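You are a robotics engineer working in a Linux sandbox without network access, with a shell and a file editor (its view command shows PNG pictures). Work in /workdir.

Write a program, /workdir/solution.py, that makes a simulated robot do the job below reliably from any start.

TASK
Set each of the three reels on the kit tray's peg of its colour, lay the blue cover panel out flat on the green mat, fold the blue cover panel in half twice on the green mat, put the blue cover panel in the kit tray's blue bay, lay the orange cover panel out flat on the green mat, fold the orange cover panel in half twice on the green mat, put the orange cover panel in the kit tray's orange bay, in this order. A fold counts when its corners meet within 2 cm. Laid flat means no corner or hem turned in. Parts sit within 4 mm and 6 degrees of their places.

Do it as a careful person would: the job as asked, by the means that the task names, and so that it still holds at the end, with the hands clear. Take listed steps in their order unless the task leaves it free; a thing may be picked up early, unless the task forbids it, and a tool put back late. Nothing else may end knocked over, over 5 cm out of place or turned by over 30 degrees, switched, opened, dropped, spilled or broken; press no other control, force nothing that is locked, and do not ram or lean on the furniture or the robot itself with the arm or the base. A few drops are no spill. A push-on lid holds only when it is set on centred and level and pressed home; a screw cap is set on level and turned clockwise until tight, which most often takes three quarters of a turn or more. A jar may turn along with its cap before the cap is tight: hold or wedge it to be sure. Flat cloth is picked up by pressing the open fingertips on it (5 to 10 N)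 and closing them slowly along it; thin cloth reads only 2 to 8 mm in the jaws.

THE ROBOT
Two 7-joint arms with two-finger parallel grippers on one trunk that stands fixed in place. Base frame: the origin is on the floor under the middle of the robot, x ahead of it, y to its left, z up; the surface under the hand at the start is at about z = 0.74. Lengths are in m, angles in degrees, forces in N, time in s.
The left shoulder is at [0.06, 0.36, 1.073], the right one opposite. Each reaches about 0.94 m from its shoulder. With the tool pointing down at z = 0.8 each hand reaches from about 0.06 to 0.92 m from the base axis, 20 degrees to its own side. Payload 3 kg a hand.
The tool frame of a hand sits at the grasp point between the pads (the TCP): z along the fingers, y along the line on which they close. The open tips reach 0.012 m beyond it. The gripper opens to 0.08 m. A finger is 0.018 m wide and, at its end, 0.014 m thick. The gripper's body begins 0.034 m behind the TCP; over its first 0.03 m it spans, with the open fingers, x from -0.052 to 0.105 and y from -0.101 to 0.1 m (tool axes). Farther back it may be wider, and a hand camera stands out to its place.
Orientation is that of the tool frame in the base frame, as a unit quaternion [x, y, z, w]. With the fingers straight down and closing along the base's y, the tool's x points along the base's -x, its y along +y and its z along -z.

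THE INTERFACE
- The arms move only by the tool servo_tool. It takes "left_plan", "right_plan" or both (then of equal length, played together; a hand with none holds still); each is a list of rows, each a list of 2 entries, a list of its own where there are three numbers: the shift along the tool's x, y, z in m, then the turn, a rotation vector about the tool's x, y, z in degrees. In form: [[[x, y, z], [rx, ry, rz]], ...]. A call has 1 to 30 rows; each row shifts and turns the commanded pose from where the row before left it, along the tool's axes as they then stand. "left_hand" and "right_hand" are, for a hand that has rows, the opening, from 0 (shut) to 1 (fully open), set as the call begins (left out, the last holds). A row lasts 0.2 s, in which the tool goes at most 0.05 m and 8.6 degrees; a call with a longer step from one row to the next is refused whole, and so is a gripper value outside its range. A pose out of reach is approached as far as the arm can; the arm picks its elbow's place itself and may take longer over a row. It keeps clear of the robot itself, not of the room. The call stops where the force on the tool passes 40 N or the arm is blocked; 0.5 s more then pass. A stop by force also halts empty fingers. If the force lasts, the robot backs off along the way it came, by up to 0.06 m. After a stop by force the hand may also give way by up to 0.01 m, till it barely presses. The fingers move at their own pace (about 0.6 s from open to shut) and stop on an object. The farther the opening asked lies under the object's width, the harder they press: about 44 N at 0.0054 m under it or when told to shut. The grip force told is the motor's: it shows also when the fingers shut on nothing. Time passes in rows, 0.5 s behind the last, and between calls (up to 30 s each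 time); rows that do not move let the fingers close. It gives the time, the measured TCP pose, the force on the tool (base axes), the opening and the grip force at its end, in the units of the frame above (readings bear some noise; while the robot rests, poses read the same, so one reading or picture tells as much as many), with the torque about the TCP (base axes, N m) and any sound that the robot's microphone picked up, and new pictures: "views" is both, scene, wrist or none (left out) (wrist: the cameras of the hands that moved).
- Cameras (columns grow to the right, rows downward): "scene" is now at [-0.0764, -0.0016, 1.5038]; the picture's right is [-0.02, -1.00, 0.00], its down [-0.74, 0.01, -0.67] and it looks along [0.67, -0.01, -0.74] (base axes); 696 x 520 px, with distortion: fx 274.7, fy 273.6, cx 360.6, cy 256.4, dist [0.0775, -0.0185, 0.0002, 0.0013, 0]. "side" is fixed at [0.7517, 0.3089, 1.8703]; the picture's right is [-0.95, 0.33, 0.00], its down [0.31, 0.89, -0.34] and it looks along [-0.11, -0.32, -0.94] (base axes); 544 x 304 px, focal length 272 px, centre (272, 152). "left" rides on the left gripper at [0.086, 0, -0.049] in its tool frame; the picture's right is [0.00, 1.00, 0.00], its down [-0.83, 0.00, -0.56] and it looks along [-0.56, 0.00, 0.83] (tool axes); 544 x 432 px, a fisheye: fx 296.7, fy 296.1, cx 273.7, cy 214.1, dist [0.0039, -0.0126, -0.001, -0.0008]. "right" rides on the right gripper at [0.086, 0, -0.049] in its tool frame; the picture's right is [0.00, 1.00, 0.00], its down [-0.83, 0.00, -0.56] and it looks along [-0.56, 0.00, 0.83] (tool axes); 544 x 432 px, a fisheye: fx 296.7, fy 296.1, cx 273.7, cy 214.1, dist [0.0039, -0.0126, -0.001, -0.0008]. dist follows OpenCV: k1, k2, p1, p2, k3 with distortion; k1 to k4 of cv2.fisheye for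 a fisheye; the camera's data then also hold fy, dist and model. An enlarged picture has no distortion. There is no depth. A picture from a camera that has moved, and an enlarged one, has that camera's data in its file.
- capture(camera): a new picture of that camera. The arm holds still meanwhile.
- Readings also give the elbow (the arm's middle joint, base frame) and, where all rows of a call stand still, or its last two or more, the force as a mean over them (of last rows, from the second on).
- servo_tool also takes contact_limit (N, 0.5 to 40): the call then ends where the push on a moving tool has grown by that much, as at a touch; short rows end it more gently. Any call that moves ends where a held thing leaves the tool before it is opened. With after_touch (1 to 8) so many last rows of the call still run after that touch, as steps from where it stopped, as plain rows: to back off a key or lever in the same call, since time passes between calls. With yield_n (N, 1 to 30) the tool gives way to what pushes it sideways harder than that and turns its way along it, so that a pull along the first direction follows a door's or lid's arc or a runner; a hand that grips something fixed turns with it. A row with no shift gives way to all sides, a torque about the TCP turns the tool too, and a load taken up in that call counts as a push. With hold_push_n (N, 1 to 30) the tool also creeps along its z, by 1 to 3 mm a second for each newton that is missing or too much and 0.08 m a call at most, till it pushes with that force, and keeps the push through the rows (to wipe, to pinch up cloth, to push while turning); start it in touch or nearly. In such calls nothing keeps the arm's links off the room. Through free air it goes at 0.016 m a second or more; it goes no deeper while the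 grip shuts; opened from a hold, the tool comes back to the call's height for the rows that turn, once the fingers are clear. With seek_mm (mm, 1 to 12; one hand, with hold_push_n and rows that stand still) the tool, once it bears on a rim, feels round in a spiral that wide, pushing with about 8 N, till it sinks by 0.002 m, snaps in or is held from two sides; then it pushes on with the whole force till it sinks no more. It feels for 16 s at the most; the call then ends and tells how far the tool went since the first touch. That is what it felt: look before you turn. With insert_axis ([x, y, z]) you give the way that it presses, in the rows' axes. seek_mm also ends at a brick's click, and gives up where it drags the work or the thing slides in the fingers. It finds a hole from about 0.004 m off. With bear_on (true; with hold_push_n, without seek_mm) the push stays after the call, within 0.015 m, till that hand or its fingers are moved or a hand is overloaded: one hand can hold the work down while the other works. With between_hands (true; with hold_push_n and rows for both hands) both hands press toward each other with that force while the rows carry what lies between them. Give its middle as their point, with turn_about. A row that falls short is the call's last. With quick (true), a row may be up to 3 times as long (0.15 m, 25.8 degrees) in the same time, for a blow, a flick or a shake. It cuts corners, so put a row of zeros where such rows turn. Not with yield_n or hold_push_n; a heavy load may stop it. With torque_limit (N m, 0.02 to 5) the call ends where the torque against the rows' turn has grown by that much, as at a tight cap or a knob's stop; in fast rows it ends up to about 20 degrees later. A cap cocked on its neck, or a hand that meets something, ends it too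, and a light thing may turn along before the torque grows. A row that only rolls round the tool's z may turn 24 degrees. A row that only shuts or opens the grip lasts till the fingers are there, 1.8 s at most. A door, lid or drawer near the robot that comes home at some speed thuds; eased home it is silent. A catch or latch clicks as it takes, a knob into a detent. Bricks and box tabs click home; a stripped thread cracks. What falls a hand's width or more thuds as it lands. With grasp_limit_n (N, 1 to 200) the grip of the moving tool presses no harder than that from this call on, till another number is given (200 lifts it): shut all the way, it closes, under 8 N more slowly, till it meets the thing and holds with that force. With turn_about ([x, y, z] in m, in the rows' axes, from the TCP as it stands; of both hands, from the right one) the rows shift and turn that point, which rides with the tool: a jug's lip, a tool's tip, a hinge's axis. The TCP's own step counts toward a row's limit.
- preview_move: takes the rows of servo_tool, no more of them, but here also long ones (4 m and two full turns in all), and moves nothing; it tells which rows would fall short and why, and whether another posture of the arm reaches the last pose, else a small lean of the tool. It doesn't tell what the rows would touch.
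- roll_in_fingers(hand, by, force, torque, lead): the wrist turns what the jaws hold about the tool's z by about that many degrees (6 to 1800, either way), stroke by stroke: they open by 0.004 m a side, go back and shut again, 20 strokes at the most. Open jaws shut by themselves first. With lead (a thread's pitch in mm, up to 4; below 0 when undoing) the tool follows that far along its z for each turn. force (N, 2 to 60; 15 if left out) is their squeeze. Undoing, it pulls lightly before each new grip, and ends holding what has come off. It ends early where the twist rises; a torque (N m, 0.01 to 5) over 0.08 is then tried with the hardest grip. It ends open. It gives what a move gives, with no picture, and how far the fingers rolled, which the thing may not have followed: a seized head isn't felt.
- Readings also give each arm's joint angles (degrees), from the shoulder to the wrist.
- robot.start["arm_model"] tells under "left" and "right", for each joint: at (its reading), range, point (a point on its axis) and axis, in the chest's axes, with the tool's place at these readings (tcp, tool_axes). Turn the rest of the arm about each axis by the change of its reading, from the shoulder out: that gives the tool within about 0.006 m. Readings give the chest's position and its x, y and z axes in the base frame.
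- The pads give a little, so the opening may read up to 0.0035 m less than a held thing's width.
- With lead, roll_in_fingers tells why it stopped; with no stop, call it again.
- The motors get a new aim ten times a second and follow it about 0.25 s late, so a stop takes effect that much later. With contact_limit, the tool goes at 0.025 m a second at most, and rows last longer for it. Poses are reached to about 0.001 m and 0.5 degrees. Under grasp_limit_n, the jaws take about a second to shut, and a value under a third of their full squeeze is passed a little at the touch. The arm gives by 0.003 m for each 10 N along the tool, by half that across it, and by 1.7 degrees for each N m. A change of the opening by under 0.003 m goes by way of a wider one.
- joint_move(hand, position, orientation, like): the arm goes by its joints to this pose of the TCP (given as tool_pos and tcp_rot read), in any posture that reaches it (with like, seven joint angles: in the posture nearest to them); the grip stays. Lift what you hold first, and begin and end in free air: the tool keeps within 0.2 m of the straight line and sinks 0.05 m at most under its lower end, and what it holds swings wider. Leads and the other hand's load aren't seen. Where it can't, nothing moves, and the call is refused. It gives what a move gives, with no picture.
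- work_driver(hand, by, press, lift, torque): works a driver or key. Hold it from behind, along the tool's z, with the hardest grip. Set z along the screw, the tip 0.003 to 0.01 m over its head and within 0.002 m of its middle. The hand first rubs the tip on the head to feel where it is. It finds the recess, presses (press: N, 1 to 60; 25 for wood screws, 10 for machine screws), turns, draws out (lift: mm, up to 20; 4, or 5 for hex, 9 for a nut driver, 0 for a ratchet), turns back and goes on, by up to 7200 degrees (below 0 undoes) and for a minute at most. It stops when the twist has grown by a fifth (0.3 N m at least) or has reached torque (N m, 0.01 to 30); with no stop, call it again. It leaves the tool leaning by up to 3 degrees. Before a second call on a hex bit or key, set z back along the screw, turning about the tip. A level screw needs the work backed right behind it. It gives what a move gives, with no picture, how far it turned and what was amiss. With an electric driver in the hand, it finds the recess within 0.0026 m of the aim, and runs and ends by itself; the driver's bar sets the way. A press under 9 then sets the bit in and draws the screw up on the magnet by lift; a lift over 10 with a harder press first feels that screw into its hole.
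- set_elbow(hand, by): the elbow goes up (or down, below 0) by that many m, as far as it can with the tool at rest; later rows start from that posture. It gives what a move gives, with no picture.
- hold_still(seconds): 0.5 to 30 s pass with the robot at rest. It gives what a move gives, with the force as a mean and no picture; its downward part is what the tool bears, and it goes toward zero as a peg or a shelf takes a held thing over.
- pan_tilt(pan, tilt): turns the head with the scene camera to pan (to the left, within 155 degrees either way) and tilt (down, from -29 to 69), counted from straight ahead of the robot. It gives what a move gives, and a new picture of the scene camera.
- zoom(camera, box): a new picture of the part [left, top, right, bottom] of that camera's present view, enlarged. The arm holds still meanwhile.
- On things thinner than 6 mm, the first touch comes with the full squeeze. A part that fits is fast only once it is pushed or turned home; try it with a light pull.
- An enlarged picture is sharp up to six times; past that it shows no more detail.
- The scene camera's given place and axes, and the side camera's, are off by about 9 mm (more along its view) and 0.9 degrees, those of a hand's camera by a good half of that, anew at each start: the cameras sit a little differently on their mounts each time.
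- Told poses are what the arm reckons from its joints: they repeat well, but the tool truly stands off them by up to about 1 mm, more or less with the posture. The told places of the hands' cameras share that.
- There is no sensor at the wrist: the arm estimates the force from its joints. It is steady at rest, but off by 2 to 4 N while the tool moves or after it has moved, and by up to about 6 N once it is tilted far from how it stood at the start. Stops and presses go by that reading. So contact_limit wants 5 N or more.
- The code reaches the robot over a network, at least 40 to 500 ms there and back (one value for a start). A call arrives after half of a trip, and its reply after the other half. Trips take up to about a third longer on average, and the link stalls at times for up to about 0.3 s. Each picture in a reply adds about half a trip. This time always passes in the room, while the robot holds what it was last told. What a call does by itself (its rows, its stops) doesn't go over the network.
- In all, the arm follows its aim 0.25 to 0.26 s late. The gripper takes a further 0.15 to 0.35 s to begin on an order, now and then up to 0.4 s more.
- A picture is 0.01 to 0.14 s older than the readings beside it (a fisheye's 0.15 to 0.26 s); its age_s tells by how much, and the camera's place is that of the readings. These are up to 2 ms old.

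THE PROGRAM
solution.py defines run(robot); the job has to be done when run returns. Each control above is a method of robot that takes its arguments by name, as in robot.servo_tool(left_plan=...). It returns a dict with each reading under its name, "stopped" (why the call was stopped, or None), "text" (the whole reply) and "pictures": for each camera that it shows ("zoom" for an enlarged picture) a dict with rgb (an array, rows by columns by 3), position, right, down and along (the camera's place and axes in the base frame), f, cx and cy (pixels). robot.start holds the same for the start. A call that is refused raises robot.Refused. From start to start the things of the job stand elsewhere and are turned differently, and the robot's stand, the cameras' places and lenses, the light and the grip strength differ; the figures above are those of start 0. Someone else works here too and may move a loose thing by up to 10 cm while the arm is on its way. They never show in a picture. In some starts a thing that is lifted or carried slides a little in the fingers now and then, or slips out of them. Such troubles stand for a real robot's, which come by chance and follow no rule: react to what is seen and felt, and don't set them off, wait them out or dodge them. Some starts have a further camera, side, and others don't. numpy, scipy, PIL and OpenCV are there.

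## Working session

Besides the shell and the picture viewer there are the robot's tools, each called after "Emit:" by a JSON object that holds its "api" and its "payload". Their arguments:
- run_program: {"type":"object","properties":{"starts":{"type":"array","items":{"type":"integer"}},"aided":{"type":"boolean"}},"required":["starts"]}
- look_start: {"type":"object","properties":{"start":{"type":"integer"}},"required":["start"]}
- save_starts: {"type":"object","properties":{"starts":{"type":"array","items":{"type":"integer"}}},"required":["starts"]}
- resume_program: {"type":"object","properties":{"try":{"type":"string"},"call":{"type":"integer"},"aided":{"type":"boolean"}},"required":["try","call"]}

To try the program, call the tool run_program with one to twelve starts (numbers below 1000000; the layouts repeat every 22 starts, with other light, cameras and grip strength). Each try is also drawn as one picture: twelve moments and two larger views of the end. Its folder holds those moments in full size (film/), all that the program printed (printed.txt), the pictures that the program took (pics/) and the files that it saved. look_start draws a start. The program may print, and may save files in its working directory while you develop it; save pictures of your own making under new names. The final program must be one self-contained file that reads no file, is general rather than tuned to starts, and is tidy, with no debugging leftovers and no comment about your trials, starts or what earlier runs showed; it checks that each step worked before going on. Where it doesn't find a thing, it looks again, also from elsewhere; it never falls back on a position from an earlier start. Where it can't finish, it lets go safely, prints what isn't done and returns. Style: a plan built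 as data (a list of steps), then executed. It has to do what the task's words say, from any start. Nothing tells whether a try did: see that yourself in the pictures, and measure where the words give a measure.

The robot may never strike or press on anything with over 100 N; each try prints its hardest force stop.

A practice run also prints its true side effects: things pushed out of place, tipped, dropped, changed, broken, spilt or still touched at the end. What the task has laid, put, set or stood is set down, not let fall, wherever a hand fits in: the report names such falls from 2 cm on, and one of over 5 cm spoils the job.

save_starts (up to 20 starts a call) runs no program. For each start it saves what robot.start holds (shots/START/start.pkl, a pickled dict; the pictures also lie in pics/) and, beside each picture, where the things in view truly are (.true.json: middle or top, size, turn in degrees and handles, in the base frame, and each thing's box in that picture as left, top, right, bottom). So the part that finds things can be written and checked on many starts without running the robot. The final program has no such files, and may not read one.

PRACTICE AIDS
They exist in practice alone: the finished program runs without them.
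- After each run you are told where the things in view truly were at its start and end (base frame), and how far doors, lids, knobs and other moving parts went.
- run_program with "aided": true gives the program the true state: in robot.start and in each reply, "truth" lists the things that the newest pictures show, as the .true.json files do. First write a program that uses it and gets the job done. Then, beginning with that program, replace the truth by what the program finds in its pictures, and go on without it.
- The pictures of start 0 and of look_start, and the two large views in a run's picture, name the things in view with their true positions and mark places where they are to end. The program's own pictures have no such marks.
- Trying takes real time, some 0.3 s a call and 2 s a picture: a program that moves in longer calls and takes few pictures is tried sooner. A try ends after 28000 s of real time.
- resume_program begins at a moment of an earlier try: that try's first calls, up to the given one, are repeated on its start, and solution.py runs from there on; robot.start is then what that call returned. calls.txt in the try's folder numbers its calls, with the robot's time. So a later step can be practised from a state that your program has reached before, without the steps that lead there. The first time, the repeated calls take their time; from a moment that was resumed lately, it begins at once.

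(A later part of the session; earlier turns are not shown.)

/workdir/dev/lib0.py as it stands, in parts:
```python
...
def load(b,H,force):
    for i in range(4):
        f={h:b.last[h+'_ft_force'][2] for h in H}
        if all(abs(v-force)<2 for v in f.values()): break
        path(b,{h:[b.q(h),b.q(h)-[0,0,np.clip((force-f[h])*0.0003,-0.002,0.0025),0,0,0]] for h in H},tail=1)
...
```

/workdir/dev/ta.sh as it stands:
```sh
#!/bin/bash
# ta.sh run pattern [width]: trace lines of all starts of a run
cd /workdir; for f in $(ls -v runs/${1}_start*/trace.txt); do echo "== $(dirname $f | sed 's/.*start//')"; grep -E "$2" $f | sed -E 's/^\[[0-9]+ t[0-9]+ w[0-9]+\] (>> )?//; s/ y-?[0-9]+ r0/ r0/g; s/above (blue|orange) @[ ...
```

Emit:
{"api": "run_program", "payload": {"starts": [4,5,6,7,8,11,12,13,14,16,17,18], "aided": true}}

```text
start 4: the program ran to its end; ended at 383 s after 196 calls; force stops 0; side effects: none; picture: runs/079_start4/film.png
truly, at the start (base frame, m): kit tray middle [0.611, -0.382, 0.775], turned 113.0 degrees; orange thread reel middle [0.543, -0.133, 0.767], turned -99.0 degrees; blue thread reel middle [0.846, 0.064, 0.765], turned -121.0 degrees; elastic reel middle [0.831, -0.036, 0.757], turned 49.0 degrees; blue cover panel middle [0.405, 0.334, 0.739], its own corners [[0.269, 0.498, 0.696], [0.283, 0.159, 0.721], [0.555, 0.174, 0.742], [0.525, 0.514, 0.742]], 99% lying open; green mat top [0.49, 0.015, 0.742], turned -90.0 degrees; kit tray's blue bay top [0.717, -0.337, 0.744], turned 113.0 degrees; orange cover panel middle [0.693, 0.365, 0.741], its own corners [[0.784, 0.154, 0.74], [0.878, 0.482, 0.74], [0.609, 0.567, 0.741], [0.516, 0.24, 0.741]], 100% lying open; kit tray's orange bay top [0.504, -0.427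, 0.744], turned 113.0 degrees
truly, at the end (base frame, m): kit tray middle [0.589, -0.338, 0.775], turned -82.0 degrees; orange thread reel middle [0.601, -0.415, 0.791], turned -159.0 degrees; blue thread reel middle [0.846, 0.064, 0.765], turned -121.0 degrees; elastic reel middle [0.589, -0.337, 0.783], turned -145.0 degrees; blue cover panel middle [0.347, 0.017, 0.746], its own corners [[0.281, -0.068, 0.711], [0.283, -0.069, 0.73], [0.398, -0.062, 0.742], [0.37, -0.05, 0.742]], 24% lying open; green mat top [0.49, 0.015, 0.742], turned -90.0 degrees; kit tray's blue bay top [0.475, -0.354, 0.744], turned -82.0 degrees; orange cover panel middle [0.794, 0.382, 0.74], its own corners [[0.904, 0.181, 0.74], [0.967, 0.517, 0.74], [0.691, 0.576, 0.741], [0.629, 0.241, 0.74]], 100% lying open; kit tray's orange bay top [0.704, -0.321, 0.744], turned -82.0 degrees
set reel 1 of 3 on its peg: a move was stopped in row 7 (right hand): the held thing left the tool; the commanded pose is now the measured one
set reel 1 of 3 on its peg: a move was stopped in row 5 (right hand): the arm was blocked (forearm on something outside); the commanded pose is now the measured one
set reel 1 of 3 on its peg: a move was stopped in row 3 (right hand): the arm was blocked (forearm on something outside); the commanded pose is now the measured one
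set reel 2 of 3 on its peg: the jaws missed the orange reel
fold the blue panel in half again: the left hand fell short of [ 4.720e-01  8.800e-02  1.044e+00 -9.000e+01 -1.300e+01  1.000e+01]

start 5: the program ran to its end; ended at 287 s after 168 calls; force stops 1, the hardest at 40 N; side effects: sk blue on the floor; picture: runs/079_start5/film.png
truly, at the start (base frame, m): kit tray middle [0.591, -0.384, 0.775], turned 96.0 degrees; orange thread reel middle [0.84, -0.034, 0.765], turned -39.0 degrees; blue thread reel middle [0.811, -0.141, 0.765], turned -64.0 degrees; elastic reel middle [0.573, -0.107, 0.759], turned 40.0 degrees; blue cover panel middle [0.472, 0.314, 0.74], its own corners [[0.322, 0.482, 0.723], [0.337, 0.142, 0.737], [0.618, 0.15, 0.744], [0.598, 0.491, 0.741]], 100% lying open; green mat top [0.54, -0.035, 0.742], turned -90.0 degrees; kit tray's blue bay top [0.706, -0.372, 0.744], turned 96.0 degrees; orange cover panel middle [0.741, 0.312, 0.741], its own corners [[0.843, 0.107, 0.74], [0.92, 0.439, 0.74], [0.647, 0.51, 0.741], [0.57, 0.178, 0.741]], 100% lying open; kit tray's orange bay top [0.476, -0.396, 0.744], turned 96.0 degrees
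truly, at the end (base frame, m): kit tray middle [0.543, -0.37, 0.775], turned -89.0 degrees; orange thread reel middle [0.543, -0.448, 0.791], turned 135.0 degrees; blue thread reel middle [0.542, -0.291, 0.791], turned 115.0 degrees; elastic reel middle [0.542, -0.369, 0.783], turned -151.0 degrees; blue cover panel middle [0.365, -0.138, 0.009], its own corners [[0.357, 0.017, 0.0], [0.386, 0.011, 0.0], [0.255, -0.233, 0.005], [0.256, -0.245, 0.0]], 39% lying open; green mat top [0.54, -0.035, 0.742], turned -90.0 degrees; kit tray's blue bay top [0.427, -0.371, 0.744], turned -89.0 degrees; orange cover panel middle [0.842, 0.333, 0.74], its own corners [[0.943, 0.127, 0.74], [1.02, 0.46, 0.74], [0.746, 0.529, 0.741], [0.671, 0.2, 0.74]], 100% lying open; kit tray's orange bay top [0.658, -0.369, 0.744], turned -89.0 degrees
fold the blue panel in half again: the left hand fell short of [  0.523   0.09    1.044 -90.    -13.     10.   ]

start 6: the program ran to its end; ended at 200 s after 126 calls; force stops 0; side effects: none; picture: runs/079_start6/film.png
truly, at the start (base frame, m): kit tray middle [0.602, -0.413, 0.775], turned -95.0 degrees; orange thread reel middle [0.634, -0.15, 0.765], turned 151.0 degrees; blue thread reel middle [0.659, -0.08, 0.765], turned -173.0 degrees; elastic reel middle [0.727, 0.016, 0.757], turned 134.0 degrees; blue cover panel middle [0.361, 0.309, 0.739], its own corners [[0.219, 0.458, 0.688], [0.246, 0.123, 0.738], [0.524, 0.163, 0.74], [0.465, 0.499, 0.741]], 100% lying open; green mat top [0.44, -0.035, 0.742], turned -90.0 degrees; kit tray's blue bay top [0.487, -0.403, 0.744], turned -95.0 degrees; orange cover panel middle [0.625, 0.292, 0.741], its own corners [[0.743, 0.096, 0.74], [0.793, 0.433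, 0.74], [0.515, 0.482, 0.741], [0.466, 0.145, 0.742]], 100% lying open; kit tray's orange bay top [0.717, -0.423, 0.744], turned -95.0 degrees
truly, at the end (base frame, m): kit tray middle [0.601, -0.413, 0.775], turned -95.0 degrees; orange thread reel middle [0.595, -0.49, 0.791], turned 156.0 degrees; blue thread reel middle [0.607, -0.335, 0.791], turned -172.0 degrees; elastic reel middle [0.6, -0.413, 0.783], turned 130.0 degrees; blue cover panel middle [0.3, -0.018, 0.75], its own corners [[0.225, -0.022, 0.645], [0.236, -0.069, 0.73], [0.402, -0.117, 0.742], [0.363, 0.058, 0.743]], 34% lying open; green mat top [0.44, -0.035, 0.742], turned -90.0 degrees; kit tray's blue bay top [0.486, -0.403, 0.744], turned -95.0 degrees; orange cover panel middle [0.74, 0.263, 0.74], its own corners [[0.856, 0.065, 0.74], [0.909, 0.402, 0.74], [0.631, 0.453, 0.741], [0.579, 0.117, 0.742]], 100% lying open; kit tray's orange bay top [0.716, -0.423, 0.744], turned -95.0 degrees
truly, parts that move: top grey cabinet drawer slides from 0 (shut) to 315 (open) mm: 0 at the start, 0 to 0 on the way, 0 at the end
fold the blue panel in half: the first fold is poor
fold the blue panel in half: the blue panel does not lie open
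fold the blue panel in half: the blue panel does not lie open

start 7: the program ran to its end; ended at 353 s after 166 calls; force stops 0; side effects: sk blue on the floor; picture: runs/079_start7/film.png
truly, at the start (base frame, m): kit tray middle [0.491, -0.407, 0.775], turned 106.0 degrees; orange thread reel middle [0.509, -0.159, 0.767], turned 70.0 degrees; blue thread reel middle [0.547, -0.031, 0.767], turned -47.0 degrees; elastic reel middle [0.657, -0.113, 0.757], turned 174.0 degrees; blue cover panel middle [0.362, 0.304, 0.74], its own corners [[0.224, 0.468, 0.702], [0.232, 0.128, 0.732], [0.512, 0.144, 0.743], [0.482, 0.484, 0.741]], 100% lying open; green mat top [0.44, -0.035, 0.742], turned -90.0 degrees; kit tray's blue bay top [0.602, -0.376, 0.744], turned 106.0 degrees; orange cover panel middle [0.615, 0.27, 0.741], its own corners [[0.791, 0.124, 0.74], [0.726, 0.459, 0.74], [0.448, 0.412, 0.742], [0.513, 0.078, 0.742]], 100% lying open; kit tray's orange bay top [0.38, -0.438, 0.744], turned 106.0 degrees
truly, at the end (base frame, m): kit tray middle [0.482, -0.404, 0.775], turned -82.0 degrees; orange thread reel middle [0.493, -0.481, 0.791], turned -111.0 degrees; blue thread reel middle [0.471, -0.327, 0.791], turned 122.0 degrees; elastic reel middle [0.483, -0.404, 0.783], turned -12.0 degrees; blue cover panel middle [0.258, -0.014, 0.033], its own corners [[0.149, 0.014, 0.107], [0.148, -0.026, 0.07], [0.277, 0.111, 0.045], [0.288, -0.178, 0.0]], 46% lying open; green mat top [0.44, -0.035, 0.742], turned -90.0 degrees; kit tray's blue bay top [0.368, -0.419, 0.744], turned -82.0 degrees; orange cover panel middle [0.727, 0.275, 0.74], its own corners [[0.86, 0.087, 0.74], [0.884, 0.428, 0.74], [0.603, 0.455, 0.742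], [0.579, 0.115, 0.742]], 100% lying open; kit tray's orange bay top [0.596, -0.388, 0.744], turned -82.0 degrees
set reel 3 of 3 on its peg: the jaws missed the black reel
fold the blue panel in half again: the left hand fell short of [ 4.230e-01  7.900e-02  1.044e+00 -9.000e+01 -1.300e+01  1.000e+01]

start 8: the program ran to its end; ended at 276 s after 152 calls; force stops 1, the hardest at 40 N; side effects: sk blue on the floor; picture: runs/079_start8/film.png
truly, at the start (base frame, m): kit tray middle [0.598, -0.368, 0.775], turned -91.0 degrees; orange thread reel middle [0.756, -0.038, 0.765], turned -32.0 degrees; blue thread reel middle [0.804, -0.129, 0.765], turned -44.0 degrees; elastic reel middle [0.602, -0.143, 0.759], turned -58.0 degrees; blue cover panel middle [0.476, 0.296, 0.741], its own corners [[0.338, 0.479, 0.739], [0.328, 0.138, 0.728], [0.606, 0.119, 0.742], [0.619, 0.46, 0.741]], 100% lying open; green mat top [0.54, -0.035, 0.742], turned -90.0 degrees; kit tray's blue bay top [0.483, -0.366, 0.744], turned -91.0 degrees; orange cover panel middle [0.737, 0.227, 0.741], its own corners [[0.856, 0.031, 0.74], [0.904, 0.368, 0.74], [0.627, 0.416, 0.741], [0.578, 0.079, 0.742]], 100% lying open; kit tray's orange bay top [0.714, -0.369, 0.744], turned -91.0 degrees
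truly, at the end (base frame, m): kit tray middle [0.598, -0.368, 0.775], turned -91.0 degrees; orange thread reel middle [0.596, -0.446, 0.791], turned -28.0 degrees; blue thread reel middle [0.598, -0.29, 0.791], turned -47.0 degrees; elastic reel middle [0.598, -0.369, 0.783], turned -66.0 degrees; blue cover panel middle [0.346, -0.054, 0.005], its own corners [[0.24, 0.002, 0.062], [0.242, -0.003, 0.046], [0.389, -0.21, 0.006], [0.366, -0.209, 0.0]], 46% lying open; green mat top [0.54, -0.035, 0.742], turned -90.0 degrees; kit tray's blue bay top [0.483, -0.366, 0.744], turned -91.0 degrees; orange cover panel middle [0.84, 0.262, 0.74], its own corners [[0.955, 0.064, 0.74], [1.01, 0.401, 0.74], [0.733, 0.453, 0.741], [0.678, 0.118, 0.742]], 100% lying open; kit tray's orange bay top [0.713, -0.369, 0.744], turned -91.0 degrees
fold the blue panel in half again: the left hand fell short of [ 5.210e-01  8.800e-02  1.044e+00 -9.000e+01 -1.300e+01  1.000e+01]

start 11: the program ran to its end; ended at 267 s after 151 calls; force stops 0; side effects: none; picture: runs/079_start11/film.png
truly, at the start (base frame, m): kit tray middle [0.582, -0.393, 0.775], turned -100.0 degrees; orange thread reel middle [0.435, -0.108, 0.767], turned -1.0 degrees; blue thread reel middle [0.738, -0.027, 0.765], turned -67.0 degrees; elastic reel middle [0.585, -0.076, 0.759], turned -107.0 degrees; blue cover panel middle [0.424, 0.368, 0.74], its own corners [[0.282, 0.547, 0.737], [0.279, 0.206, 0.731], [0.558, 0.194, 0.743], [0.562, 0.535, 0.741]], 100% lying open; green mat top [0.49, 0.015, 0.742], turned -90.0 degrees; kit tray's blue bay top [0.468, -0.373, 0.744], turned -100.0 degrees; orange cover panel middle [0.666, 0.338, 0.741], its own corners [[0.862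, 0.22, 0.741], [0.748, 0.541, 0.74], [0.48, 0.454, 0.742], [0.595, 0.133, 0.742]], 100% lying open; kit tray's orange bay top [0.696, -0.413, 0.744], turned -100.0 degrees
truly, at the end (base frame, m): kit tray middle [0.582, -0.393, 0.775], turned -100.0 degrees; orange thread reel middle [0.569, -0.47, 0.791], turned 8.0 degrees; blue thread reel middle [0.595, -0.317, 0.791], turned -73.0 degrees; elastic reel middle [0.582, -0.393, 0.783], turned -100.0 degrees; blue cover panel middle [0.344, 0.015, 0.745], its own corners [[0.282, -0.061, 0.701], [0.277, -0.064, 0.72], [0.401, -0.066, 0.742], [0.37, -0.056, 0.742]], 23% lying open; green mat top [0.49, 0.015, 0.742], turned -90.0 degrees; kit tray's blue bay top [0.468, -0.373, 0.744], turned -100.0 degrees; orange cover panel middle [0.776, 0.323, 0.74], its own corners [[0.911, 0.138, 0.741], [0.931, 0.479, 0.74], [0.65, 0.502, 0.741], [0.631, 0.162, 0.742]], 100% lying open; kit tray's orange bay top [0.696, -0.413, 0.744], turned -100.0 degrees
set reel 1 of 3 on its peg: the jaws missed the orange reel
fold the blue panel in half again: the left hand fell short of [ 4.710e-01  8.900e-02  1.044e+00 -9.000e+01 -1.300e+01  1.000e+01]

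start 12: the program ran to its end; ended at 237 s after 137 calls; force stops 0; side effects: sk blue on the floor; picture: runs/079_start12/film.png
truly, at the start (base frame, m): kit tray middle [0.639, -0.469, 0.775], turned -97.0 degrees; orange thread reel middle [0.749, -0.094, 0.765], turned 39.0 degrees; blue thread reel middle [0.598, -0.12, 0.767], turned 58.0 degrees; elastic reel middle [0.492, -0.195, 0.759], turned -102.0 degrees; blue cover panel middle [0.434, 0.261, 0.741], its own corners [[0.291, 0.44, 0.74], [0.288, 0.098, 0.738], [0.569, 0.088, 0.743], [0.572, 0.429, 0.74]], 100% lying open; green mat top [0.49, -0.085, 0.742], turned -90.0 degrees; kit tray's blue bay top [0.524, -0.455, 0.744], turned -97.0 degrees; orange cover panel middle [0.663, 0.282, 0.741], its own corners [[0.784, 0.087, 0.74], [0.828, 0.425, 0.74], [0.55, 0.47, 0.741], [0.506, 0.132, 0.741]], 100% lying open; kit tray's orange bay top [0.753, -0.483, 0.744], turned -97.0 degrees
truly, at the end (base frame, m): kit tray middle [0.639, -0.469, 0.775], turned -97.0 degrees; orange thread reel middle [0.629, -0.547, 0.791], turned 41.0 degrees; blue thread reel middle [0.648, -0.392, 0.791], turned 57.0 degrees; elastic reel middle [0.639, -0.469, 0.783], turned -100.0 degrees; blue cover panel middle [0.316, -0.003, 0.018], its own corners [[0.228, -0.077, 0.048], [0.307, -0.044, 0.038], [0.404, -0.08, 0.015], [0.392, -0.1, 0.0]], 31% lying open; green mat top [0.49, -0.085, 0.742], turned -90.0 degrees; kit tray's blue bay top [0.524, -0.455, 0.744], turned -97.0 degrees; orange cover panel middle [0.785, 0.295, 0.74], its own corners [[0.911, 0.104, 0.74], [0.946, 0.444, 0.74], [0.667, 0.479, 0.741], [0.632, 0.141, 0.74]], 100% lying open; kit tray's orange bay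 top [0.753, -0.483, 0.744], turned -97.0 degrees
fold the blue panel in half again: the left hand fell short of [ 4.730e-01  8.800e-02  1.044e+00 -9.000e+01 -1.300e+01  1.000e+01]

start 13: the program ran to its end; ended at 316 s after 171 calls; force stops 0; side effects: none; picture: runs/079_start13/film.png
truly, at the start (base frame, m): kit tray middle [0.541, -0.359, 0.775], turned -80.0 degrees; orange thread reel middle [0.708, 0.066, 0.765], turned 81.0 degrees; blue thread reel middle [0.58, -0.104, 0.767], turned 163.0 degrees; elastic reel middle [0.497, -0.058, 0.759], turned 34.0 degrees; blue cover panel middle [0.406, 0.372, 0.739], its own corners [[0.278, 0.549, 0.709], [0.282, 0.209, 0.705], [0.541, 0.199, 0.744], [0.542, 0.541, 0.741]], 100% lying open; green mat top [0.49, 0.015, 0.742], turned -90.0 degrees; kit tray's blue bay top [0.428, -0.379, 0.744], turned -80.0 degrees; orange cover panel middle [0.696, 0.285, 0.741], its own corners [[0.87, 0.136, 0.74], [0.81, 0.472, 0.74], [0.531, 0.43, 0.743], [0.592, 0.096, 0.742]], 100% lying open; kit tray's orange bay top [0.655, -0.339, 0.744], turned -80.0 degrees
truly, at the end (base frame, m): kit tray middle [0.541, -0.359, 0.775], turned -80.0 degrees; orange thread reel middle [0.554, -0.437, 0.791], turned -34.0 degrees; blue thread reel middle [0.527, -0.283, 0.791], turned -176.0 degrees; elastic reel middle [0.54, -0.359, 0.783], turned 145.0 degrees; blue cover panel middle [0.351, 0.015, 0.746], its own corners [[0.279, -0.067, 0.718], [0.284, -0.069, 0.735], [0.402, -0.066, 0.742], [0.378, -0.053, 0.742]], 24% lying open; green mat top [0.49, 0.015, 0.742], turned -90.0 degrees; kit tray's blue bay top [0.427, -0.38, 0.744], turned -80.0 degrees; orange cover panel middle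 [0.774, 0.324, 0.74], its own corners [[0.908, 0.137, 0.74], [0.93, 0.478, 0.74], [0.649, 0.504, 0.741], [0.629, 0.165, 0.742]], 100% lying open; kit tray's orange bay top [0.655, -0.339, 0.744], turned -80.0 degrees
set reel 2 of 3 on its peg: the jaws missed the blue reel
set reel 3 of 3 on its peg: a move was stopped in row 7 (right hand): the held thing left the tool; the commanded pose is now the measured one
fold the blue panel in half again: the left hand fell short of [ 4.720e-01  8.700e-02  1.044e+00 -9.000e+01 -1.300e+01  1.000e+01]

start 14: the program ran to its end; ended at 360 s after 171 calls; force stops 0; side effects: none; picture: runs/079_start14/film.png
truly, at the start (base frame, m): kit tray middle [0.602, -0.393, 0.775], turned 93.0 degrees; orange thread reel middle [0.777, -0.067, 0.765], turned -29.0 degrees; blue thread reel middle [0.713, -0.091, 0.765], turned 73.0 degrees; elastic reel middle [0.508, -0.112, 0.759], turned -9.0 degrees; blue cover panel middle [0.42, 0.364, 0.74], its own corners [[0.278, 0.543, 0.733], [0.278, 0.202, 0.725], [0.555, 0.191, 0.744], [0.558, 0.532, 0.742]], 100% lying open; green mat top [0.49, 0.015, 0.742], turned -90.0 degrees; kit tray's blue bay top [0.717, -0.387, 0.744], turned 93.0 degrees; orange cover panel middle [0.695, 0.357, 0.741], its own corners [[0.871, 0.211, 0.74], [0.806, 0.545, 0.74], [0.528, 0.499, 0.743], [0.593, 0.166, 0.742]], 100% lying open; kit tray's orange bay top [0.487, -0.398, 0.744], turned 93.0 degrees
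truly, at the end (base frame, m): kit tray middle [0.59, -0.348, 0.775], turned -74.0 degrees; orange thread reel middle [0.612, -0.423, 0.791], turned 151.0 degrees; blue thread reel middle [0.567, -0.273, 0.791], turned -58.0 degrees; elastic reel middle [0.589, -0.348, 0.783], turned -177.0 degrees; blue cover panel middle [0.35, 0.017, 0.748], its own corners [[0.342, -0.067, 0.75], [0.341, -0.07, 0.75], [0.405, -0.064, 0.742], [0.382, -0.05, 0.742]], 21% lying open; green mat top [0.49, 0.015, 0.742], turned -90.0 degrees; kit tray's blue bay top [0.479, -0.381, 0.744], turned -74.0 degrees; orange cover panel middle [0.775, 0.325, 0.74], its own corners [[0.906, 0.136, 0.74], [0.932, 0.477, 0.74], [0.652, 0.506, 0.741], [0.626, 0.168, 0.742]], 100% lying open; kit tray's orange bay top [0.7, -0.316, 0.744], turned -74.0 degrees
set reel 2 of 3 on its peg: a move was stopped in row 10 (right hand): the held thing left the tool; the commanded pose is now the measured one
set reel 3 of 3 on its peg: a move was stopped in row 13 (right hand): the held thing left the tool; the commanded pose is now the measured one
fold the blue panel in half again: the left hand fell short of [ 4.720e-01  8.800e-02  1.044e+00 -9.000e+01 -1.300e+01  1.000e+01]

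start 16: the program ran to its end; ended at 181 s after 108 calls; force stops 0; side effects: none; picture: runs/079_start16/film.png
truly, at the start (base frame, m): kit tray middle [0.586, -0.357, 0.775], turned -98.0 degrees; orange thread reel middle [0.76, -0.068, 0.765], turned 114.0 degrees; blue thread reel middle [0.618, -0.146, 0.767], turned -35.0 degrees; elastic reel middle [0.561, 0.019, 0.759], turned -138.0 degrees; blue cover panel middle [0.42, 0.382, 0.74], its own corners [[0.272, 0.552, 0.722], [0.284, 0.211, 0.736], [0.565, 0.217, 0.74], [0.548, 0.558, 0.741]], 100% lying open; green mat top [0.49, 0.015, 0.742], turned -90.0 degrees; kit tray's blue bay top [0.472, -0.34, 0.744], turned -98.0 degrees; orange cover panel middle [0.637, 0.272, 0.741], its own corners [[0.771, 0.086, 0.74], [0.792, 0.427, 0.74], [0.511, 0.452, 0.742], [0.491, 0.112, 0.742]], 100% lying open; kit tray's orange bay top [0.7, -0.374, 0.744], turned -98.0 degrees
truly, at the end (base frame, m): kit tray middle [0.586, -0.357, 0.775], turned -98.0 degrees; orange thread reel middle [0.575, -0.434, 0.791], turned 113.0 degrees; blue thread reel middle [0.598, -0.279, 0.791], turned -35.0 degrees; elastic reel middle [0.587, -0.357, 0.783], turned -138.0 degrees; blue cover panel middle [0.487, 0.007, 0.744], its own corners [[0.336, 0.177, 0.742], [0.354, -0.164, 0.742], [0.586, -0.069, 0.747], [0.616, 0.18, 0.744]], 96% lying open; green mat top [0.49, 0.015, 0.742], turned -90.0 degrees; kit tray's blue bay top [0.472, -0.34, 0.744], turned -98.0 degrees; orange cover panel middle [0.778, 0.325, 0.74], its own corners [[0.909, 0.136, 0.74], [0.936, 0.477, 0.74], [0.655, 0.506, 0.741], [0.629, 0.167, 0.742]], 100% lying open; kit tray's orange bay top [0.7, -0.374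, 0.744], turned -98.0 degrees
truly, parts that move: top grey cabinet drawer slides from 0 (shut) to 315 (open) mm: 0 at the start, 0 to 0 on the way, 0 at the end
lay the blue panel out flat on the mat: the blue panel does not lie open
lay the blue panel out flat on the mat: the blue panel does not lie open
lay the blue panel out flat on the mat: the blue panel does not lie open

start 17: the program ran to its end; ended at 249 s after 141 calls; force stops 0; side effects: none; picture: runs/079_start17/film.png
truly, at the start (base frame, m): kit tray middle [0.625, -0.348, 0.775], turned 113.0 degrees; orange thread reel middle [0.471, -0.077, 0.767], turned -53.0 degrees; blue thread reel middle [0.546, 0.022, 0.767], turned -169.0 degrees; elastic reel middle [0.592, -0.112, 0.759], turned -14.0 degrees; blue cover panel middle [0.406, 0.358, 0.739], its own corners [[0.272, 0.517, 0.691], [0.283, 0.178, 0.731], [0.561, 0.203, 0.744], [0.521, 0.542, 0.742]], 99% lying open; green mat top [0.49, 0.015, 0.742], turned -90.0 degrees; kit tray's blue bay top [0.731, -0.304, 0.744], turned 113.0 degrees; orange cover panel middle [0.642, 0.355, 0.741], its own corners [[0.763, 0.161, 0.74], [0.807, 0.499, 0.74], [0.529, 0.543, 0.742], [0.485, 0.205, 0.743]], 100% lying open; kit tray's orange bay top [0.518, -0.393, 0.744], turned 113.0 degrees
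truly, at the end (base frame, m): kit tray middle [0.611, -0.32, 0.775], turned -91.0 degrees; orange thread reel middle [0.61, -0.398, 0.791], turned 107.0 degrees; blue thread reel middle [0.611, -0.242, 0.791], turned -13.0 degrees; elastic reel middle [0.611, -0.32, 0.783], turned 139.0 degrees; blue cover panel middle [0.337, 0.019, 0.742], its own corners [[0.308, -0.049, 0.667], [0.29, -0.051, 0.675], [0.398, -0.064, 0.742], [0.369, -0.053, 0.742]], 25% lying open; green mat top [0.49, 0.015, 0.742], turned -90.0 degrees; kit tray's blue bay top [0.495, -0.319, 0.744], turned -91.0 degrees; orange cover panel middle [0.786, 0.389, 0.74], its own corners [[0.907, 0.194, 0.74], [0.951, 0.533, 0.74], [0.672, 0.576, 0.741], [0.628, 0.239, 0.74]], 100% lying open; kit tray's orange bay top [0.726, -0.322, 0.744], turned -91.0 degrees
fold the blue panel in half again: the left hand fell short of [ 4.730e-01  8.800e-02  1.044e+00 -9.000e+01 -1.300e+01  1.000e+01]

start 18: the program ran to its end; ended at 294 s after 165 calls; force stops 0; side effects: sk blue on the floor; picture: runs/079_start18/film.png
truly, at the start (base frame, m): kit tray middle [0.573, -0.461, 0.775], turned 93.0 degrees; orange thread reel middle [0.721, -0.237, 0.765], turned -95.0 degrees; blue thread reel middle [0.789, -0.08, 0.765], turned 156.0 degrees; elastic reel middle [0.707, -0.064, 0.757], turned -94.0 degrees; blue cover panel middle [0.401, 0.231, 0.738], its own corners [[0.272, 0.398, 0.693], [0.281, 0.058, 0.713], [0.547, 0.068, 0.742], [0.524, 0.409, 0.741]], 98% lying open; green mat top [0.49, -0.085, 0.742], turned -90.0 degrees; kit tray's blue bay top [0.688, -0.454, 0.744], turned 93.0 degrees; orange cover panel middle [0.664, 0.266, 0.741], its own corners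 [[0.789, 0.074, 0.74], [0.827, 0.413, 0.74], [0.548, 0.452, 0.741], [0.51, 0.113, 0.743]], 100% lying open; kit tray's orange bay top [0.458, -0.467, 0.744], turned 93.0 degrees
truly, at the end (base frame, m): kit tray middle [0.571, -0.467, 0.775], turned -106.0 degrees; orange thread reel middle [0.55, -0.541, 0.791], turned 60.0 degrees; blue thread reel middle [0.593, -0.391, 0.791], turned -46.0 degrees; elastic reel middle [0.571, -0.466, 0.783], turned 165.0 degrees; blue cover panel middle [0.304, -0.043, 0.015], its own corners [[0.171, -0.014, 0.046], [0.175, 0.005, 0.046], [0.343, -0.187, 0.015], [0.354, -0.193, 0.0]], 43% lying open; green mat top [0.49, -0.085, 0.742], turned -90.0 degrees; kit tray's blue bay top [0.46, -0.435, 0.744], turned -106.0 degrees; orange cover panel middle [0.781, 0.301, 0.74], its own corners [[0.913, 0.113, 0.74], [0.937, 0.454, 0.74], [0.656, 0.481, 0.741], [0.633, 0.141, 0.74]], 100% lying open; kit tray's orange bay top [0.682, -0.498, 0.744], turned -106.0 degrees
truly, parts that move: top grey cabinet drawer slides from 0 (shut) to 315 (open) mm: 0 at the start, 0 to 0 on the way, 0 at the end
fold the blue panel in half again: the left hand fell short of [ 4.730e-01  8.900e-02  1.044e+00 -9.000e+01 -1.300e+01  1.000e+01]
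```

```bash
cd /workdir && dev/ta.sh 079 '>>|TROUBLE|STOP' 170
```

```text
== 4
VARIANT -48
STOP mount_reel row 7 (right hand): the held thing left the tool; the commanded pose  r:68,-220,155 r0.52 F3 w0.0
mount_reel TROUBLE a move was stopped in row 7 (right hand): the held thing left the tool; the commanded pose is now the measured one r:68,-220,155 r0.52 F3 w0.0
STOP stand_reel row 5 (right hand): the arm was blocked (forearm on something outside r:80,-119,135 r0.57 F2 w34.7
STOP stand_reel row 3 (right hand): the arm was blocked (forearm on something outside r:81,-127,139 r0.57 F3 w35.0
gather -2,-17 0,14 0,17 -2,-13 top 14
risen l[-46,58,67,156,-128,51,33] r[-26,42,60,149,-123,38,47]
shut l:-185,72,21 r0.37 F1 w2.0 r:-185,-63,21 r0.40 F4 w2.0 | 0,-82,31 2,-80,31 263,-82,1 258,-80,0
overhangs 12,20
spots 18,152,19,21 284
STOP recover row 6 (right hand): the arm was blocked; the commanded pose is now th 
STOP recover row 7 (right hand): the force on the tool changed by as much as was a l:-180,75,36 r0.37 F2 w2.0 r:-180,-64,37 r0.40 F2 w2.0
== 5
VARIANT -48
STOP slide row 15 (right hand): the force on the tool passed its limit at 40 N ( r:-15,17,15 r0.58 F-1 w79.7
gather -3,-17 0,16 0,17 -1,-13 top 14
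risen l[-46,59,66,149,-126,46,26] r[-33,52,62,144,-122,42,35]
shut l:-185,125,21 r0.40 F2 w1.9 r:-186,-11,22 r0.43 F0 w1.9 | -2,-27,37 5,-24,36 260,-32,1 254,-30,0
overhangs 10,19
spots 17,152,19,21 285
== 6
VARIANT -48
gather -7,-21 0,15 6,22 -4,-9 top 15
STOP lift row 1 (right hand): the held thing left the tool; the commanded pose  l:-130,-9,35 r0.47 F1 w1.7 r:122,0,37 r0.60 F-0 w0.0
== 7
VARIANT -48
STOP mount_reel row 3 (right hand): it sank and bears again, or is held from two side r:30,-296,66 r0.41 F3 w35.5
STOP mount_reel row 3 (right hand): it sank and bears again, or is held from two side r:71,-447,67 r0.47 F3 w35.2
take_reel TROUBLE the jaws missed the black reel r:217,-78,26 r0.65 F2 w0.0
mount_reel TROUBLE the jaws missed the black reel r:217,-78,26 r0.65 F2 w0.0
gather -2,-17 5,6 5,19 -1,-13 top 13
risen l[-43,58,68,159,-127,52,38] r[-32,49,66,155,-123,44,46]
shut l:-185,113,22 r0.34 F2 w1.8 r:-186,-23,21 r0.36 F3 w1.8 | 6,-13,15 4,-43,23 265,-39,0 247,-30,0
overhangs 11,18
spots 10,152,5,21 279
== 8
VARIANT 0
STOP slide row 9 (right hand): the force on the tool passed its limit at 40 N (t r:-9,87,14 r0.62 F1 w80.0
gather -1,-14 0,14 2,15 1,-14 top 14
risen l[-46,60,66,149,-126,47,27] r[-33,52,63,144,-122,42,35]
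shut l:-185,124,21 r0.40 F-1 w1.8 r:-185,-10,22 r0.43 F1 w2.1 | 1,-27,31 2,-25,30 264,-31,1 259,-28,0
overhangs 11,20
spots 17,152,18,21 284
== 11
VARIANT 0
take_reel TROUBLE the jaws missed the orange reel r:-55,-123,42 r0.45 F0 w0.0
mount_reel TROUBLE the jaws missed the orange reel r:-55,-123,42 r0.45 F0 w0.0
gather -4,-21 1,15 2,17 -3,-14 top 14
risen l[-46,58,68,156,-129,51,33] r[-26,42,60,149,-123,38,48]
shut l:-186,73,21 r0.36 F3 w1.7 r:-186,-62,22 r0.40 F3 w2.0 | 0,-79,34 1,-78,32 262,-85,1 254,-82,0
overhangs 13,21
spots 17,152,18,21 284
STOP recover row 6 (right hand): the arm was blocked; the commanded pose is now th 
STOP recover row 7 (left hand): the force on the tool changed by as much as was as l:-181,76,23 r0.37 F3 w2.0 r:-181,-64,21 r0.40 F0 w2.0
== 12
VARIANT -48
gather -3,-18 0,14 0,16 -1,-14 top 15
risen l[-46,58,67,155,-129,50,33] r[-36,58,67,151,-125,51,37]
shut l:-185,173,21 r0.37 F-0 w1.9 r:-185,38,21 r0.40 F3 w1.9 | 1,19,30 2,22,30 263,17,1 257,20,0
overhangs 12,21
spots 16,152,18,21 283
== 13
VARIANT 0
take_reel TROUBLE the jaws missed the blue reel r:90,-119,42 r0.58 F1 w0.0
mount_reel TROUBLE the jaws missed the blue reel r:90,-119,42 r0.58 F1 w0.0
STOP mount_reel row 7 (right hand): the held thing left the tool; the commanded pose  r:188,-21,149 r0.71 F1 w0.0
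mount_reel TROUBLE a move was stopped in row 7 (right hand): the held thing left the tool; the commanded pose is now the measured one r:188,-21,149 r0.71 F1 w0.0
gather -2,-14 1,17 0,18 0,-13 top 14
risen l[-46,58,68,156,-128,51,34] r[-26,42,60,149,-123,37,47]
shut l:-186,70,21 r0.37 F-1 w2.2 r:-185,-65,22 r0.40 F2 w2.2 | -1,-81,35 1,-79,33 262,-85,1 254,-83,0
overhangs 11,19
spots 16,152,16,21 284
STOP recover row 6 (right hand): the arm was blocked; the commanded pose is now th 
STOP recover row 7 (right hand): the force on the tool changed by as much as was a l:-181,72,22 r0.37 F-0 w2.2 r:-182,-68,22 r0.40 F2 w2.2
== 14
VARIANT -48
STOP mount_reel row 10 (right hand): the held thing left the tool; the commanded pose r:187,-236,154 r0.63 F-2 w0.0
mount_reel TROUBLE a move was stopped in row 10 (right hand): the held thing left the tool; the commanded pose is now the measured one r:187,-236,154 r0.63 F-2 w0.0
STOP mount_reel row 13 (right hand): the held thing left the tool; the commanded pose 
mount_reel TROUBLE a move was stopped in row 13 (right hand): the held thing left the tool; the commanded pose is now the measured one 
gather -3,-16 0,14 1,15 -1,-13 top 14
risen l[-46,58,68,155,-128,51,34] r[-26,42,60,149,-122,38,46]
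shut l:-185,73,22 r0.37 F-1 w1.8 r:-186,-61,22 r0.40 F1 w1.8 | -0,-78,33 1,-76,31 261,-81,1 254,-80,0
overhangs 11,19
spots 17,152,18,21 284
STOP recover row 5 (right hand): the arm was blocked; the commanded pose is now th 
== 16
VARIANT -48
== 17
VARIANT -48
gather -3,-17 0,14 1,17 -1,-13 top 14
risen l[-45,58,68,155,-128,51,34] r[-26,42,60,149,-123,38,46]
shut l:-185,73,21 r0.37 F-1 w2.0 r:-186,-62,22 r0.40 F2 w2.0 | 0,-79,31 0,-77,30 263,-81,1 257,-79,0
overhangs 10,19
spots 16,152,17,21 284
STOP recover row 6 (right hand): the arm was blocked; the commanded pose is now th 
== 18
VARIANT -48
gather -1,-15 1,13 2,16 1,-14 top 14
risen l[-46,58,67,156,-129,50,34] r[-36,58,67,151,-125,51,37]
shut l:-185,174,21 r0.37 F2 w1.9 r:-185,39,22 r0.40 F0 w1.9 | 2,19,31 3,21,30 263,18,1 257,20,0
overhangs 12,20
spots 16,152,18,21 283
STOP recover row 1 (left hand): the force on the tool changed by as much as was as l:-185,171,28 r0.37 F1 w1.9 r:-185,39,26 r0.40 F-1 w1.9
```

```bash
cd /workdir && cat dev/hook.py | head -120; ls runs/079_start11; python3 - <<'E'
import pickle
L=pickle.load(open('runs/079_start11/log.pkl','rb'))
print(type(L),len(L))
for e in L[-14:]:
    print(str(e)[:100])
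E
```

```text
# ---------------- dev hook ----------------
import pickle as _pk, sys as _sys, time as _time
TR={}; LOG=[]; DEV=dict(colour='blue',n=0,t0=_time.time(),bench=None,f=open('trace.txt','w'))
def trace(*a): print(f"[{DEV['n']} t{DEV['bench'].arms.state['time_s']:.0f} w{_time.time()-DEV['t0']:.0f}]",*a,file=DEV['f'],flush=True)
def mm(v): return ','.join(f'{x*1000:.0f}' for x in np.ravel(v))
_call=Arms.call
def _call2(self,control,**k):
    try: r=_call(self,control,**k)
    except Trouble as e: trace('REFUSED',control,k.get('hand'),str(e)[-60:]); raise
    DEV['n']+=1
    if control=='servo_tool': DEV['text']=r.get('text','')
    for t in r.get('truth') or []: TR[t['name']]=t
    if DEV['bench'] and DEV['bench'].mat is not None and 'right_elbow' in r:
        DEV['ew']=min(DEV.get('ew',9),r['right_elbow'][1]-DEV['bench'].mat[1]+0.62); DEV['ez']=min(DEV.get('ez',9),r['right_elbow'][2])
    if control=='joint_move': trace('jm',k['hand'][0],np.round(r[k['hand']+'_joint angles']).astype(int).tolist(),r[k['hand']+'_elbow'],'err',mm(np.array(k['position'])-r[k['hand']+'_tool_pos']))
    if control=='set_elbow': trace('elbow',k['hand'],f"{k['by']:.2f}",r[k['hand']+'_elbow'])
    who=[f.f_code.co_name for f,_ in __import__('traceback').walk_stack(_sys._getframe())]
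    why=[w for w in who if w[0] not in '_<' and w not in('wrapped','call','play','glide','move','go','wait','both')][:3]
    who=[w for w in who if w not in('wrapped','call','play','glide','move','go','wait','_call2','camera','head','above','<lambda>','<genexpr>')][:3]
    if r.get('stopped') and 'feel' not in why: trace('STOP',why[0],r['stopped'][11:80],hands())
    elif 'short' in r.get('text','') : trace('SHORT',why[0],r['text'][max(0,r['text'].index('short')-80):][:200].replace(chr(10),' '))
    if 'hold_push_n' in k and 'slide' in why: trace('slid',hands())
    if control in('capture','zoom'):
        p=dict(list(r['pictures'].values())[0]); f=f"my_{DEV['n']:03d}_{who[0]}.png"; cv2.imwrite(f,p.pop('rgb')[...,::-1]); b=DEV['bench']
        LOG.append(dict(n=DEV['n'],tag=who,file=f,cam=k['camera'],pic=p,truth=r.get('truth'),errors=b.eyes.errors,mat=b.mat,state={k:v for k,v in self.state.items() if k.endswith(('_pos','_rot','_width'))}))
        _pk.dump(LOG,open('log.pkl','wb'))
    return r
Arms.call=_call2
_init=Bench.__init__
def _init2(self,robot): _init(self,robot); DEV['bench']=self
Bench.__init__=_init2
def own(colour):
    t=TR.get(colour+' cover panel'); return (np.array(t['own_corners']),t) if t else (None,None)
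def state(colour,yaw=0):
    C,t=own(colour)
    if C is None: return ''
    b=DEV['bench']; D=np.linalg.norm(C[:,None]-C[None],axis=2); top=f"top{t['top_z']*1000-742:.0f}"
    if D.max()<0.09:
        m=C.mean(0); return f"Q MAX {D.max()*1000:.0f} "+' '.join(mm([*turned(c[:2]-m[:2],-yaw),c[2]-0.742]) for c in C)+' '+top
    if D[0,1]<0.07 and D[2,3]<0.07:
        if colour=='orange': C=C[[2,3,0,1]]
        u=heading(C[2]-C[1]); return f"H near {mm(turned((C[0]-C[1])[:2],-u))} far {mm(turned((C[3]-C[2])[:2],-u))} ang {u:.1f} {top}"
    return f"F open {t['lies_open']} "+' '.join(mm(c-[*b.mat,0.742]) for c in C)+f" {top}"
def after(name,fn,owner=None):
    old=getattr(owner,name) if owner else globals()[name]
    def wrapped(*a,**k):
        try: r=old(*a,**k)
        except Trouble as e: trace(name,'TROUBLE',e,hands()); raise
        fn(r,*a,**k); return r
    setattr(owner,name,wrapped) if owner else globals().__setitem__(name,wrapped)
def sh(s): b=DEV['bench']; return f"@{mm(s.middle-b.mat)} yaw {s.yaw:.1f} size {mm(s.size)} area {s.area/PANEL.prod():.3f}"
def hands(): a=DEV['bench'].arms; return ' '.join(f"{h[0]}:{mm(a.at(h)[:3]-[*DEV['bench'].mat,.742])} y{a.at(h)[3]:.0f} r{reach(h,a.at(h)):.2f} F{a.push(h):.0f} w{a.width(h)*1000:.1f}" for h in HANDS if a.at(h)[2]<0.9)
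after('see_panel',lambda r,b,c,*a,**k: trace('see',c,sh(r),'diag',mm(np.linalg.norm(r.corners[:2]-r.corners[2:],axis=1)),'|',state(c)))
def _above(r,b,c,xy,hint):
    trace('above',c,sh(r),'|',state(c,r.yaw if hint==0 else hint))
after('see_from_above',_above)
after('press',lambda r,*a,**k: trace('press',hands(),'j6',[round(DEV['bench'].arms.state[h+'_joint angles'][5]) for h in a[1]]))
after('pinch',lambda r,*a,**k: trace('pinch',hands()))
def _peeled(r,b,holds,*a):
    for hd in holds: b.eyes.camera(hd)
    trace('peel',hands(),'|',rel(DEV['colour'],list(holds.values())[0].edge,list(holds.values())[0].inward))
def rel(colour,o,yaw):
    C,t=own(colour); return '' if C is None else ' '.join(mm([*turned(c[:2]-o[:2],-yaw),c[2]-.742]) for c in C)
after('peel',_peeled)
after('draw_onto_mat',lambda r,*a: trace('lifted'))
after('slide',lambda r,b,s,g,t,*a,**k: trace('slide',r,'to',mm(g-b.mat),f'{t:.0f}'))
after('take_reel',lambda r,b,h,c,g: trace('take',c,hands()))
after('mount_reel',lambda r,b,c: trace('mounted',c))
after('shift_tray',lambda r,b,g: trace('tray',mm(b.tray.middle-b.mat),f'{b.tray.yaw:.0f} goal',mm(g.middle-b.mat),f'{g.yaw:.0f}'))
after('best_stroke',lambda r,b,g: trace('stroke',mm(r[1]),f'turn {r[0][-1][3]-r[0][0][3]:.0f} lag {b.tray_lag:.0f}'))
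def _done(r,b,name,*a): trace('==',name,r,f"elbow-wall {DEV.pop('ew',0):.2f} elbowz {DEV.pop('ez',0):.2f}")
after('carry_out',_done)

_move=Arms.move
def _move2(self,goals,**k):
    try: _move(self,goals,**k)
    except Trouble as e: trace('MOVE',e,hands(),DEV['text'][:420].replace(chr(10),' '),[(self.state[h+'_joint angles'],self.state[h+'_elbow']) for h in goals]); raise
Arms.move=_move2
calls.txt
film
film.png
log.pkl
my_003_calibrate.png
my_004_calibrate.png
my_006_calibrate.png
my_009_calibrate.png
my_011_calibrate.png
my_013_overview.png
my_015_take_reel.png
my_022_overview.png
my_025_take_reel.png
my_030_mount_reel.png
my_036_mount_reel.png
my_038_overview.png
my_040_take_reel.png
my_045_mount_reel.png
my_051_mount_reel.png
my_053_overview.png
my_055_take_reel.png
my_060_mount_reel.png
my_066_mount_reel.png
my_068_overview.png
my_069_see_panel.png
my_077_see_panel.png
my_085_see_panel.png
my_093_see_panel.png
my_101_see_panel.png
my_109_see_panel.png
my_110_see_panel.png
my_111_see_panel.png
my_121_pinch.png
my_130_see_from_above.png
my_141_shot.png
my_151_run.png
pics
printed.txt
solution.py
trace.txt
<class 'list'> 32
{'n': 66, 'tag': ['mount_reel', 'set_reel', 'carry_out'], 'file': 'my_066_mount_reel.png', 'cam': 'r
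{'n': 68, 'tag': ['overview', 'place_tray', 'clear_mat'], 'file': 'my_068_overview.png', 'cam': 'sce
{'n': 69, 'tag': ['see_panel', 'set_aside', 'lay_flat'], 'file': 'my_069_see_panel.png', 'cam': 'sce
{'n': 77, 'tag': ['see_panel', 'set_aside', 'lay_flat'], 'file': 'my_077_see_panel.png', 'cam': 'sce
{'n': 85, 'tag': ['see_panel', 'set_aside', 'lay_flat'], 'file': 'my_085_see_panel.png', 'cam': 'sce
{'n': 93, 'tag': ['see_panel', 'lay_flat', 'carry_out'], 'file': 'my_093_see_panel.png', 'cam': 'sce
{'n': 101, 'tag': ['see_panel', 'lay_flat', 'carry_out'], 'file': 'my_101_see_panel.png', 'cam': 'sc
{'n': 109, 'tag': ['see_panel', 'lay_flat', 'carry_out'], 'file': 'my_109_see_panel.png', 'cam': 'sc
{'n': 110, 'tag': ['see_panel', 'lay_flat', 'carry_out'], 'file': 'my_110_see_panel.png', 'cam': 'sc
{'n': 111, 'tag': ['see_panel', 'fold_once', 'carry_out'], 'file': 'my_111_see_panel.png', 'cam': 's
{'n': 121, 'tag': ['pinch', 'fold_once', 'carry_out'], 'file': 'my_121_pinch.png', 'cam': 'left', 'p
{'n': 130, 'tag': ['see_from_above', 'fold_once', 'carry_out'], 'file': 'my_130_see_from_above.png',
{'n': 141, 'tag': ['shot', 'shut_on', 'take_hem'], 'file': 'my_141_shot.png', 'cam': 'right', 'pic':
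{'n': 151, 'tag': ['run', '<module>', '_run_code'], 'file': 'my_151_run.png', 'cam': 'scene', 'pic':
```

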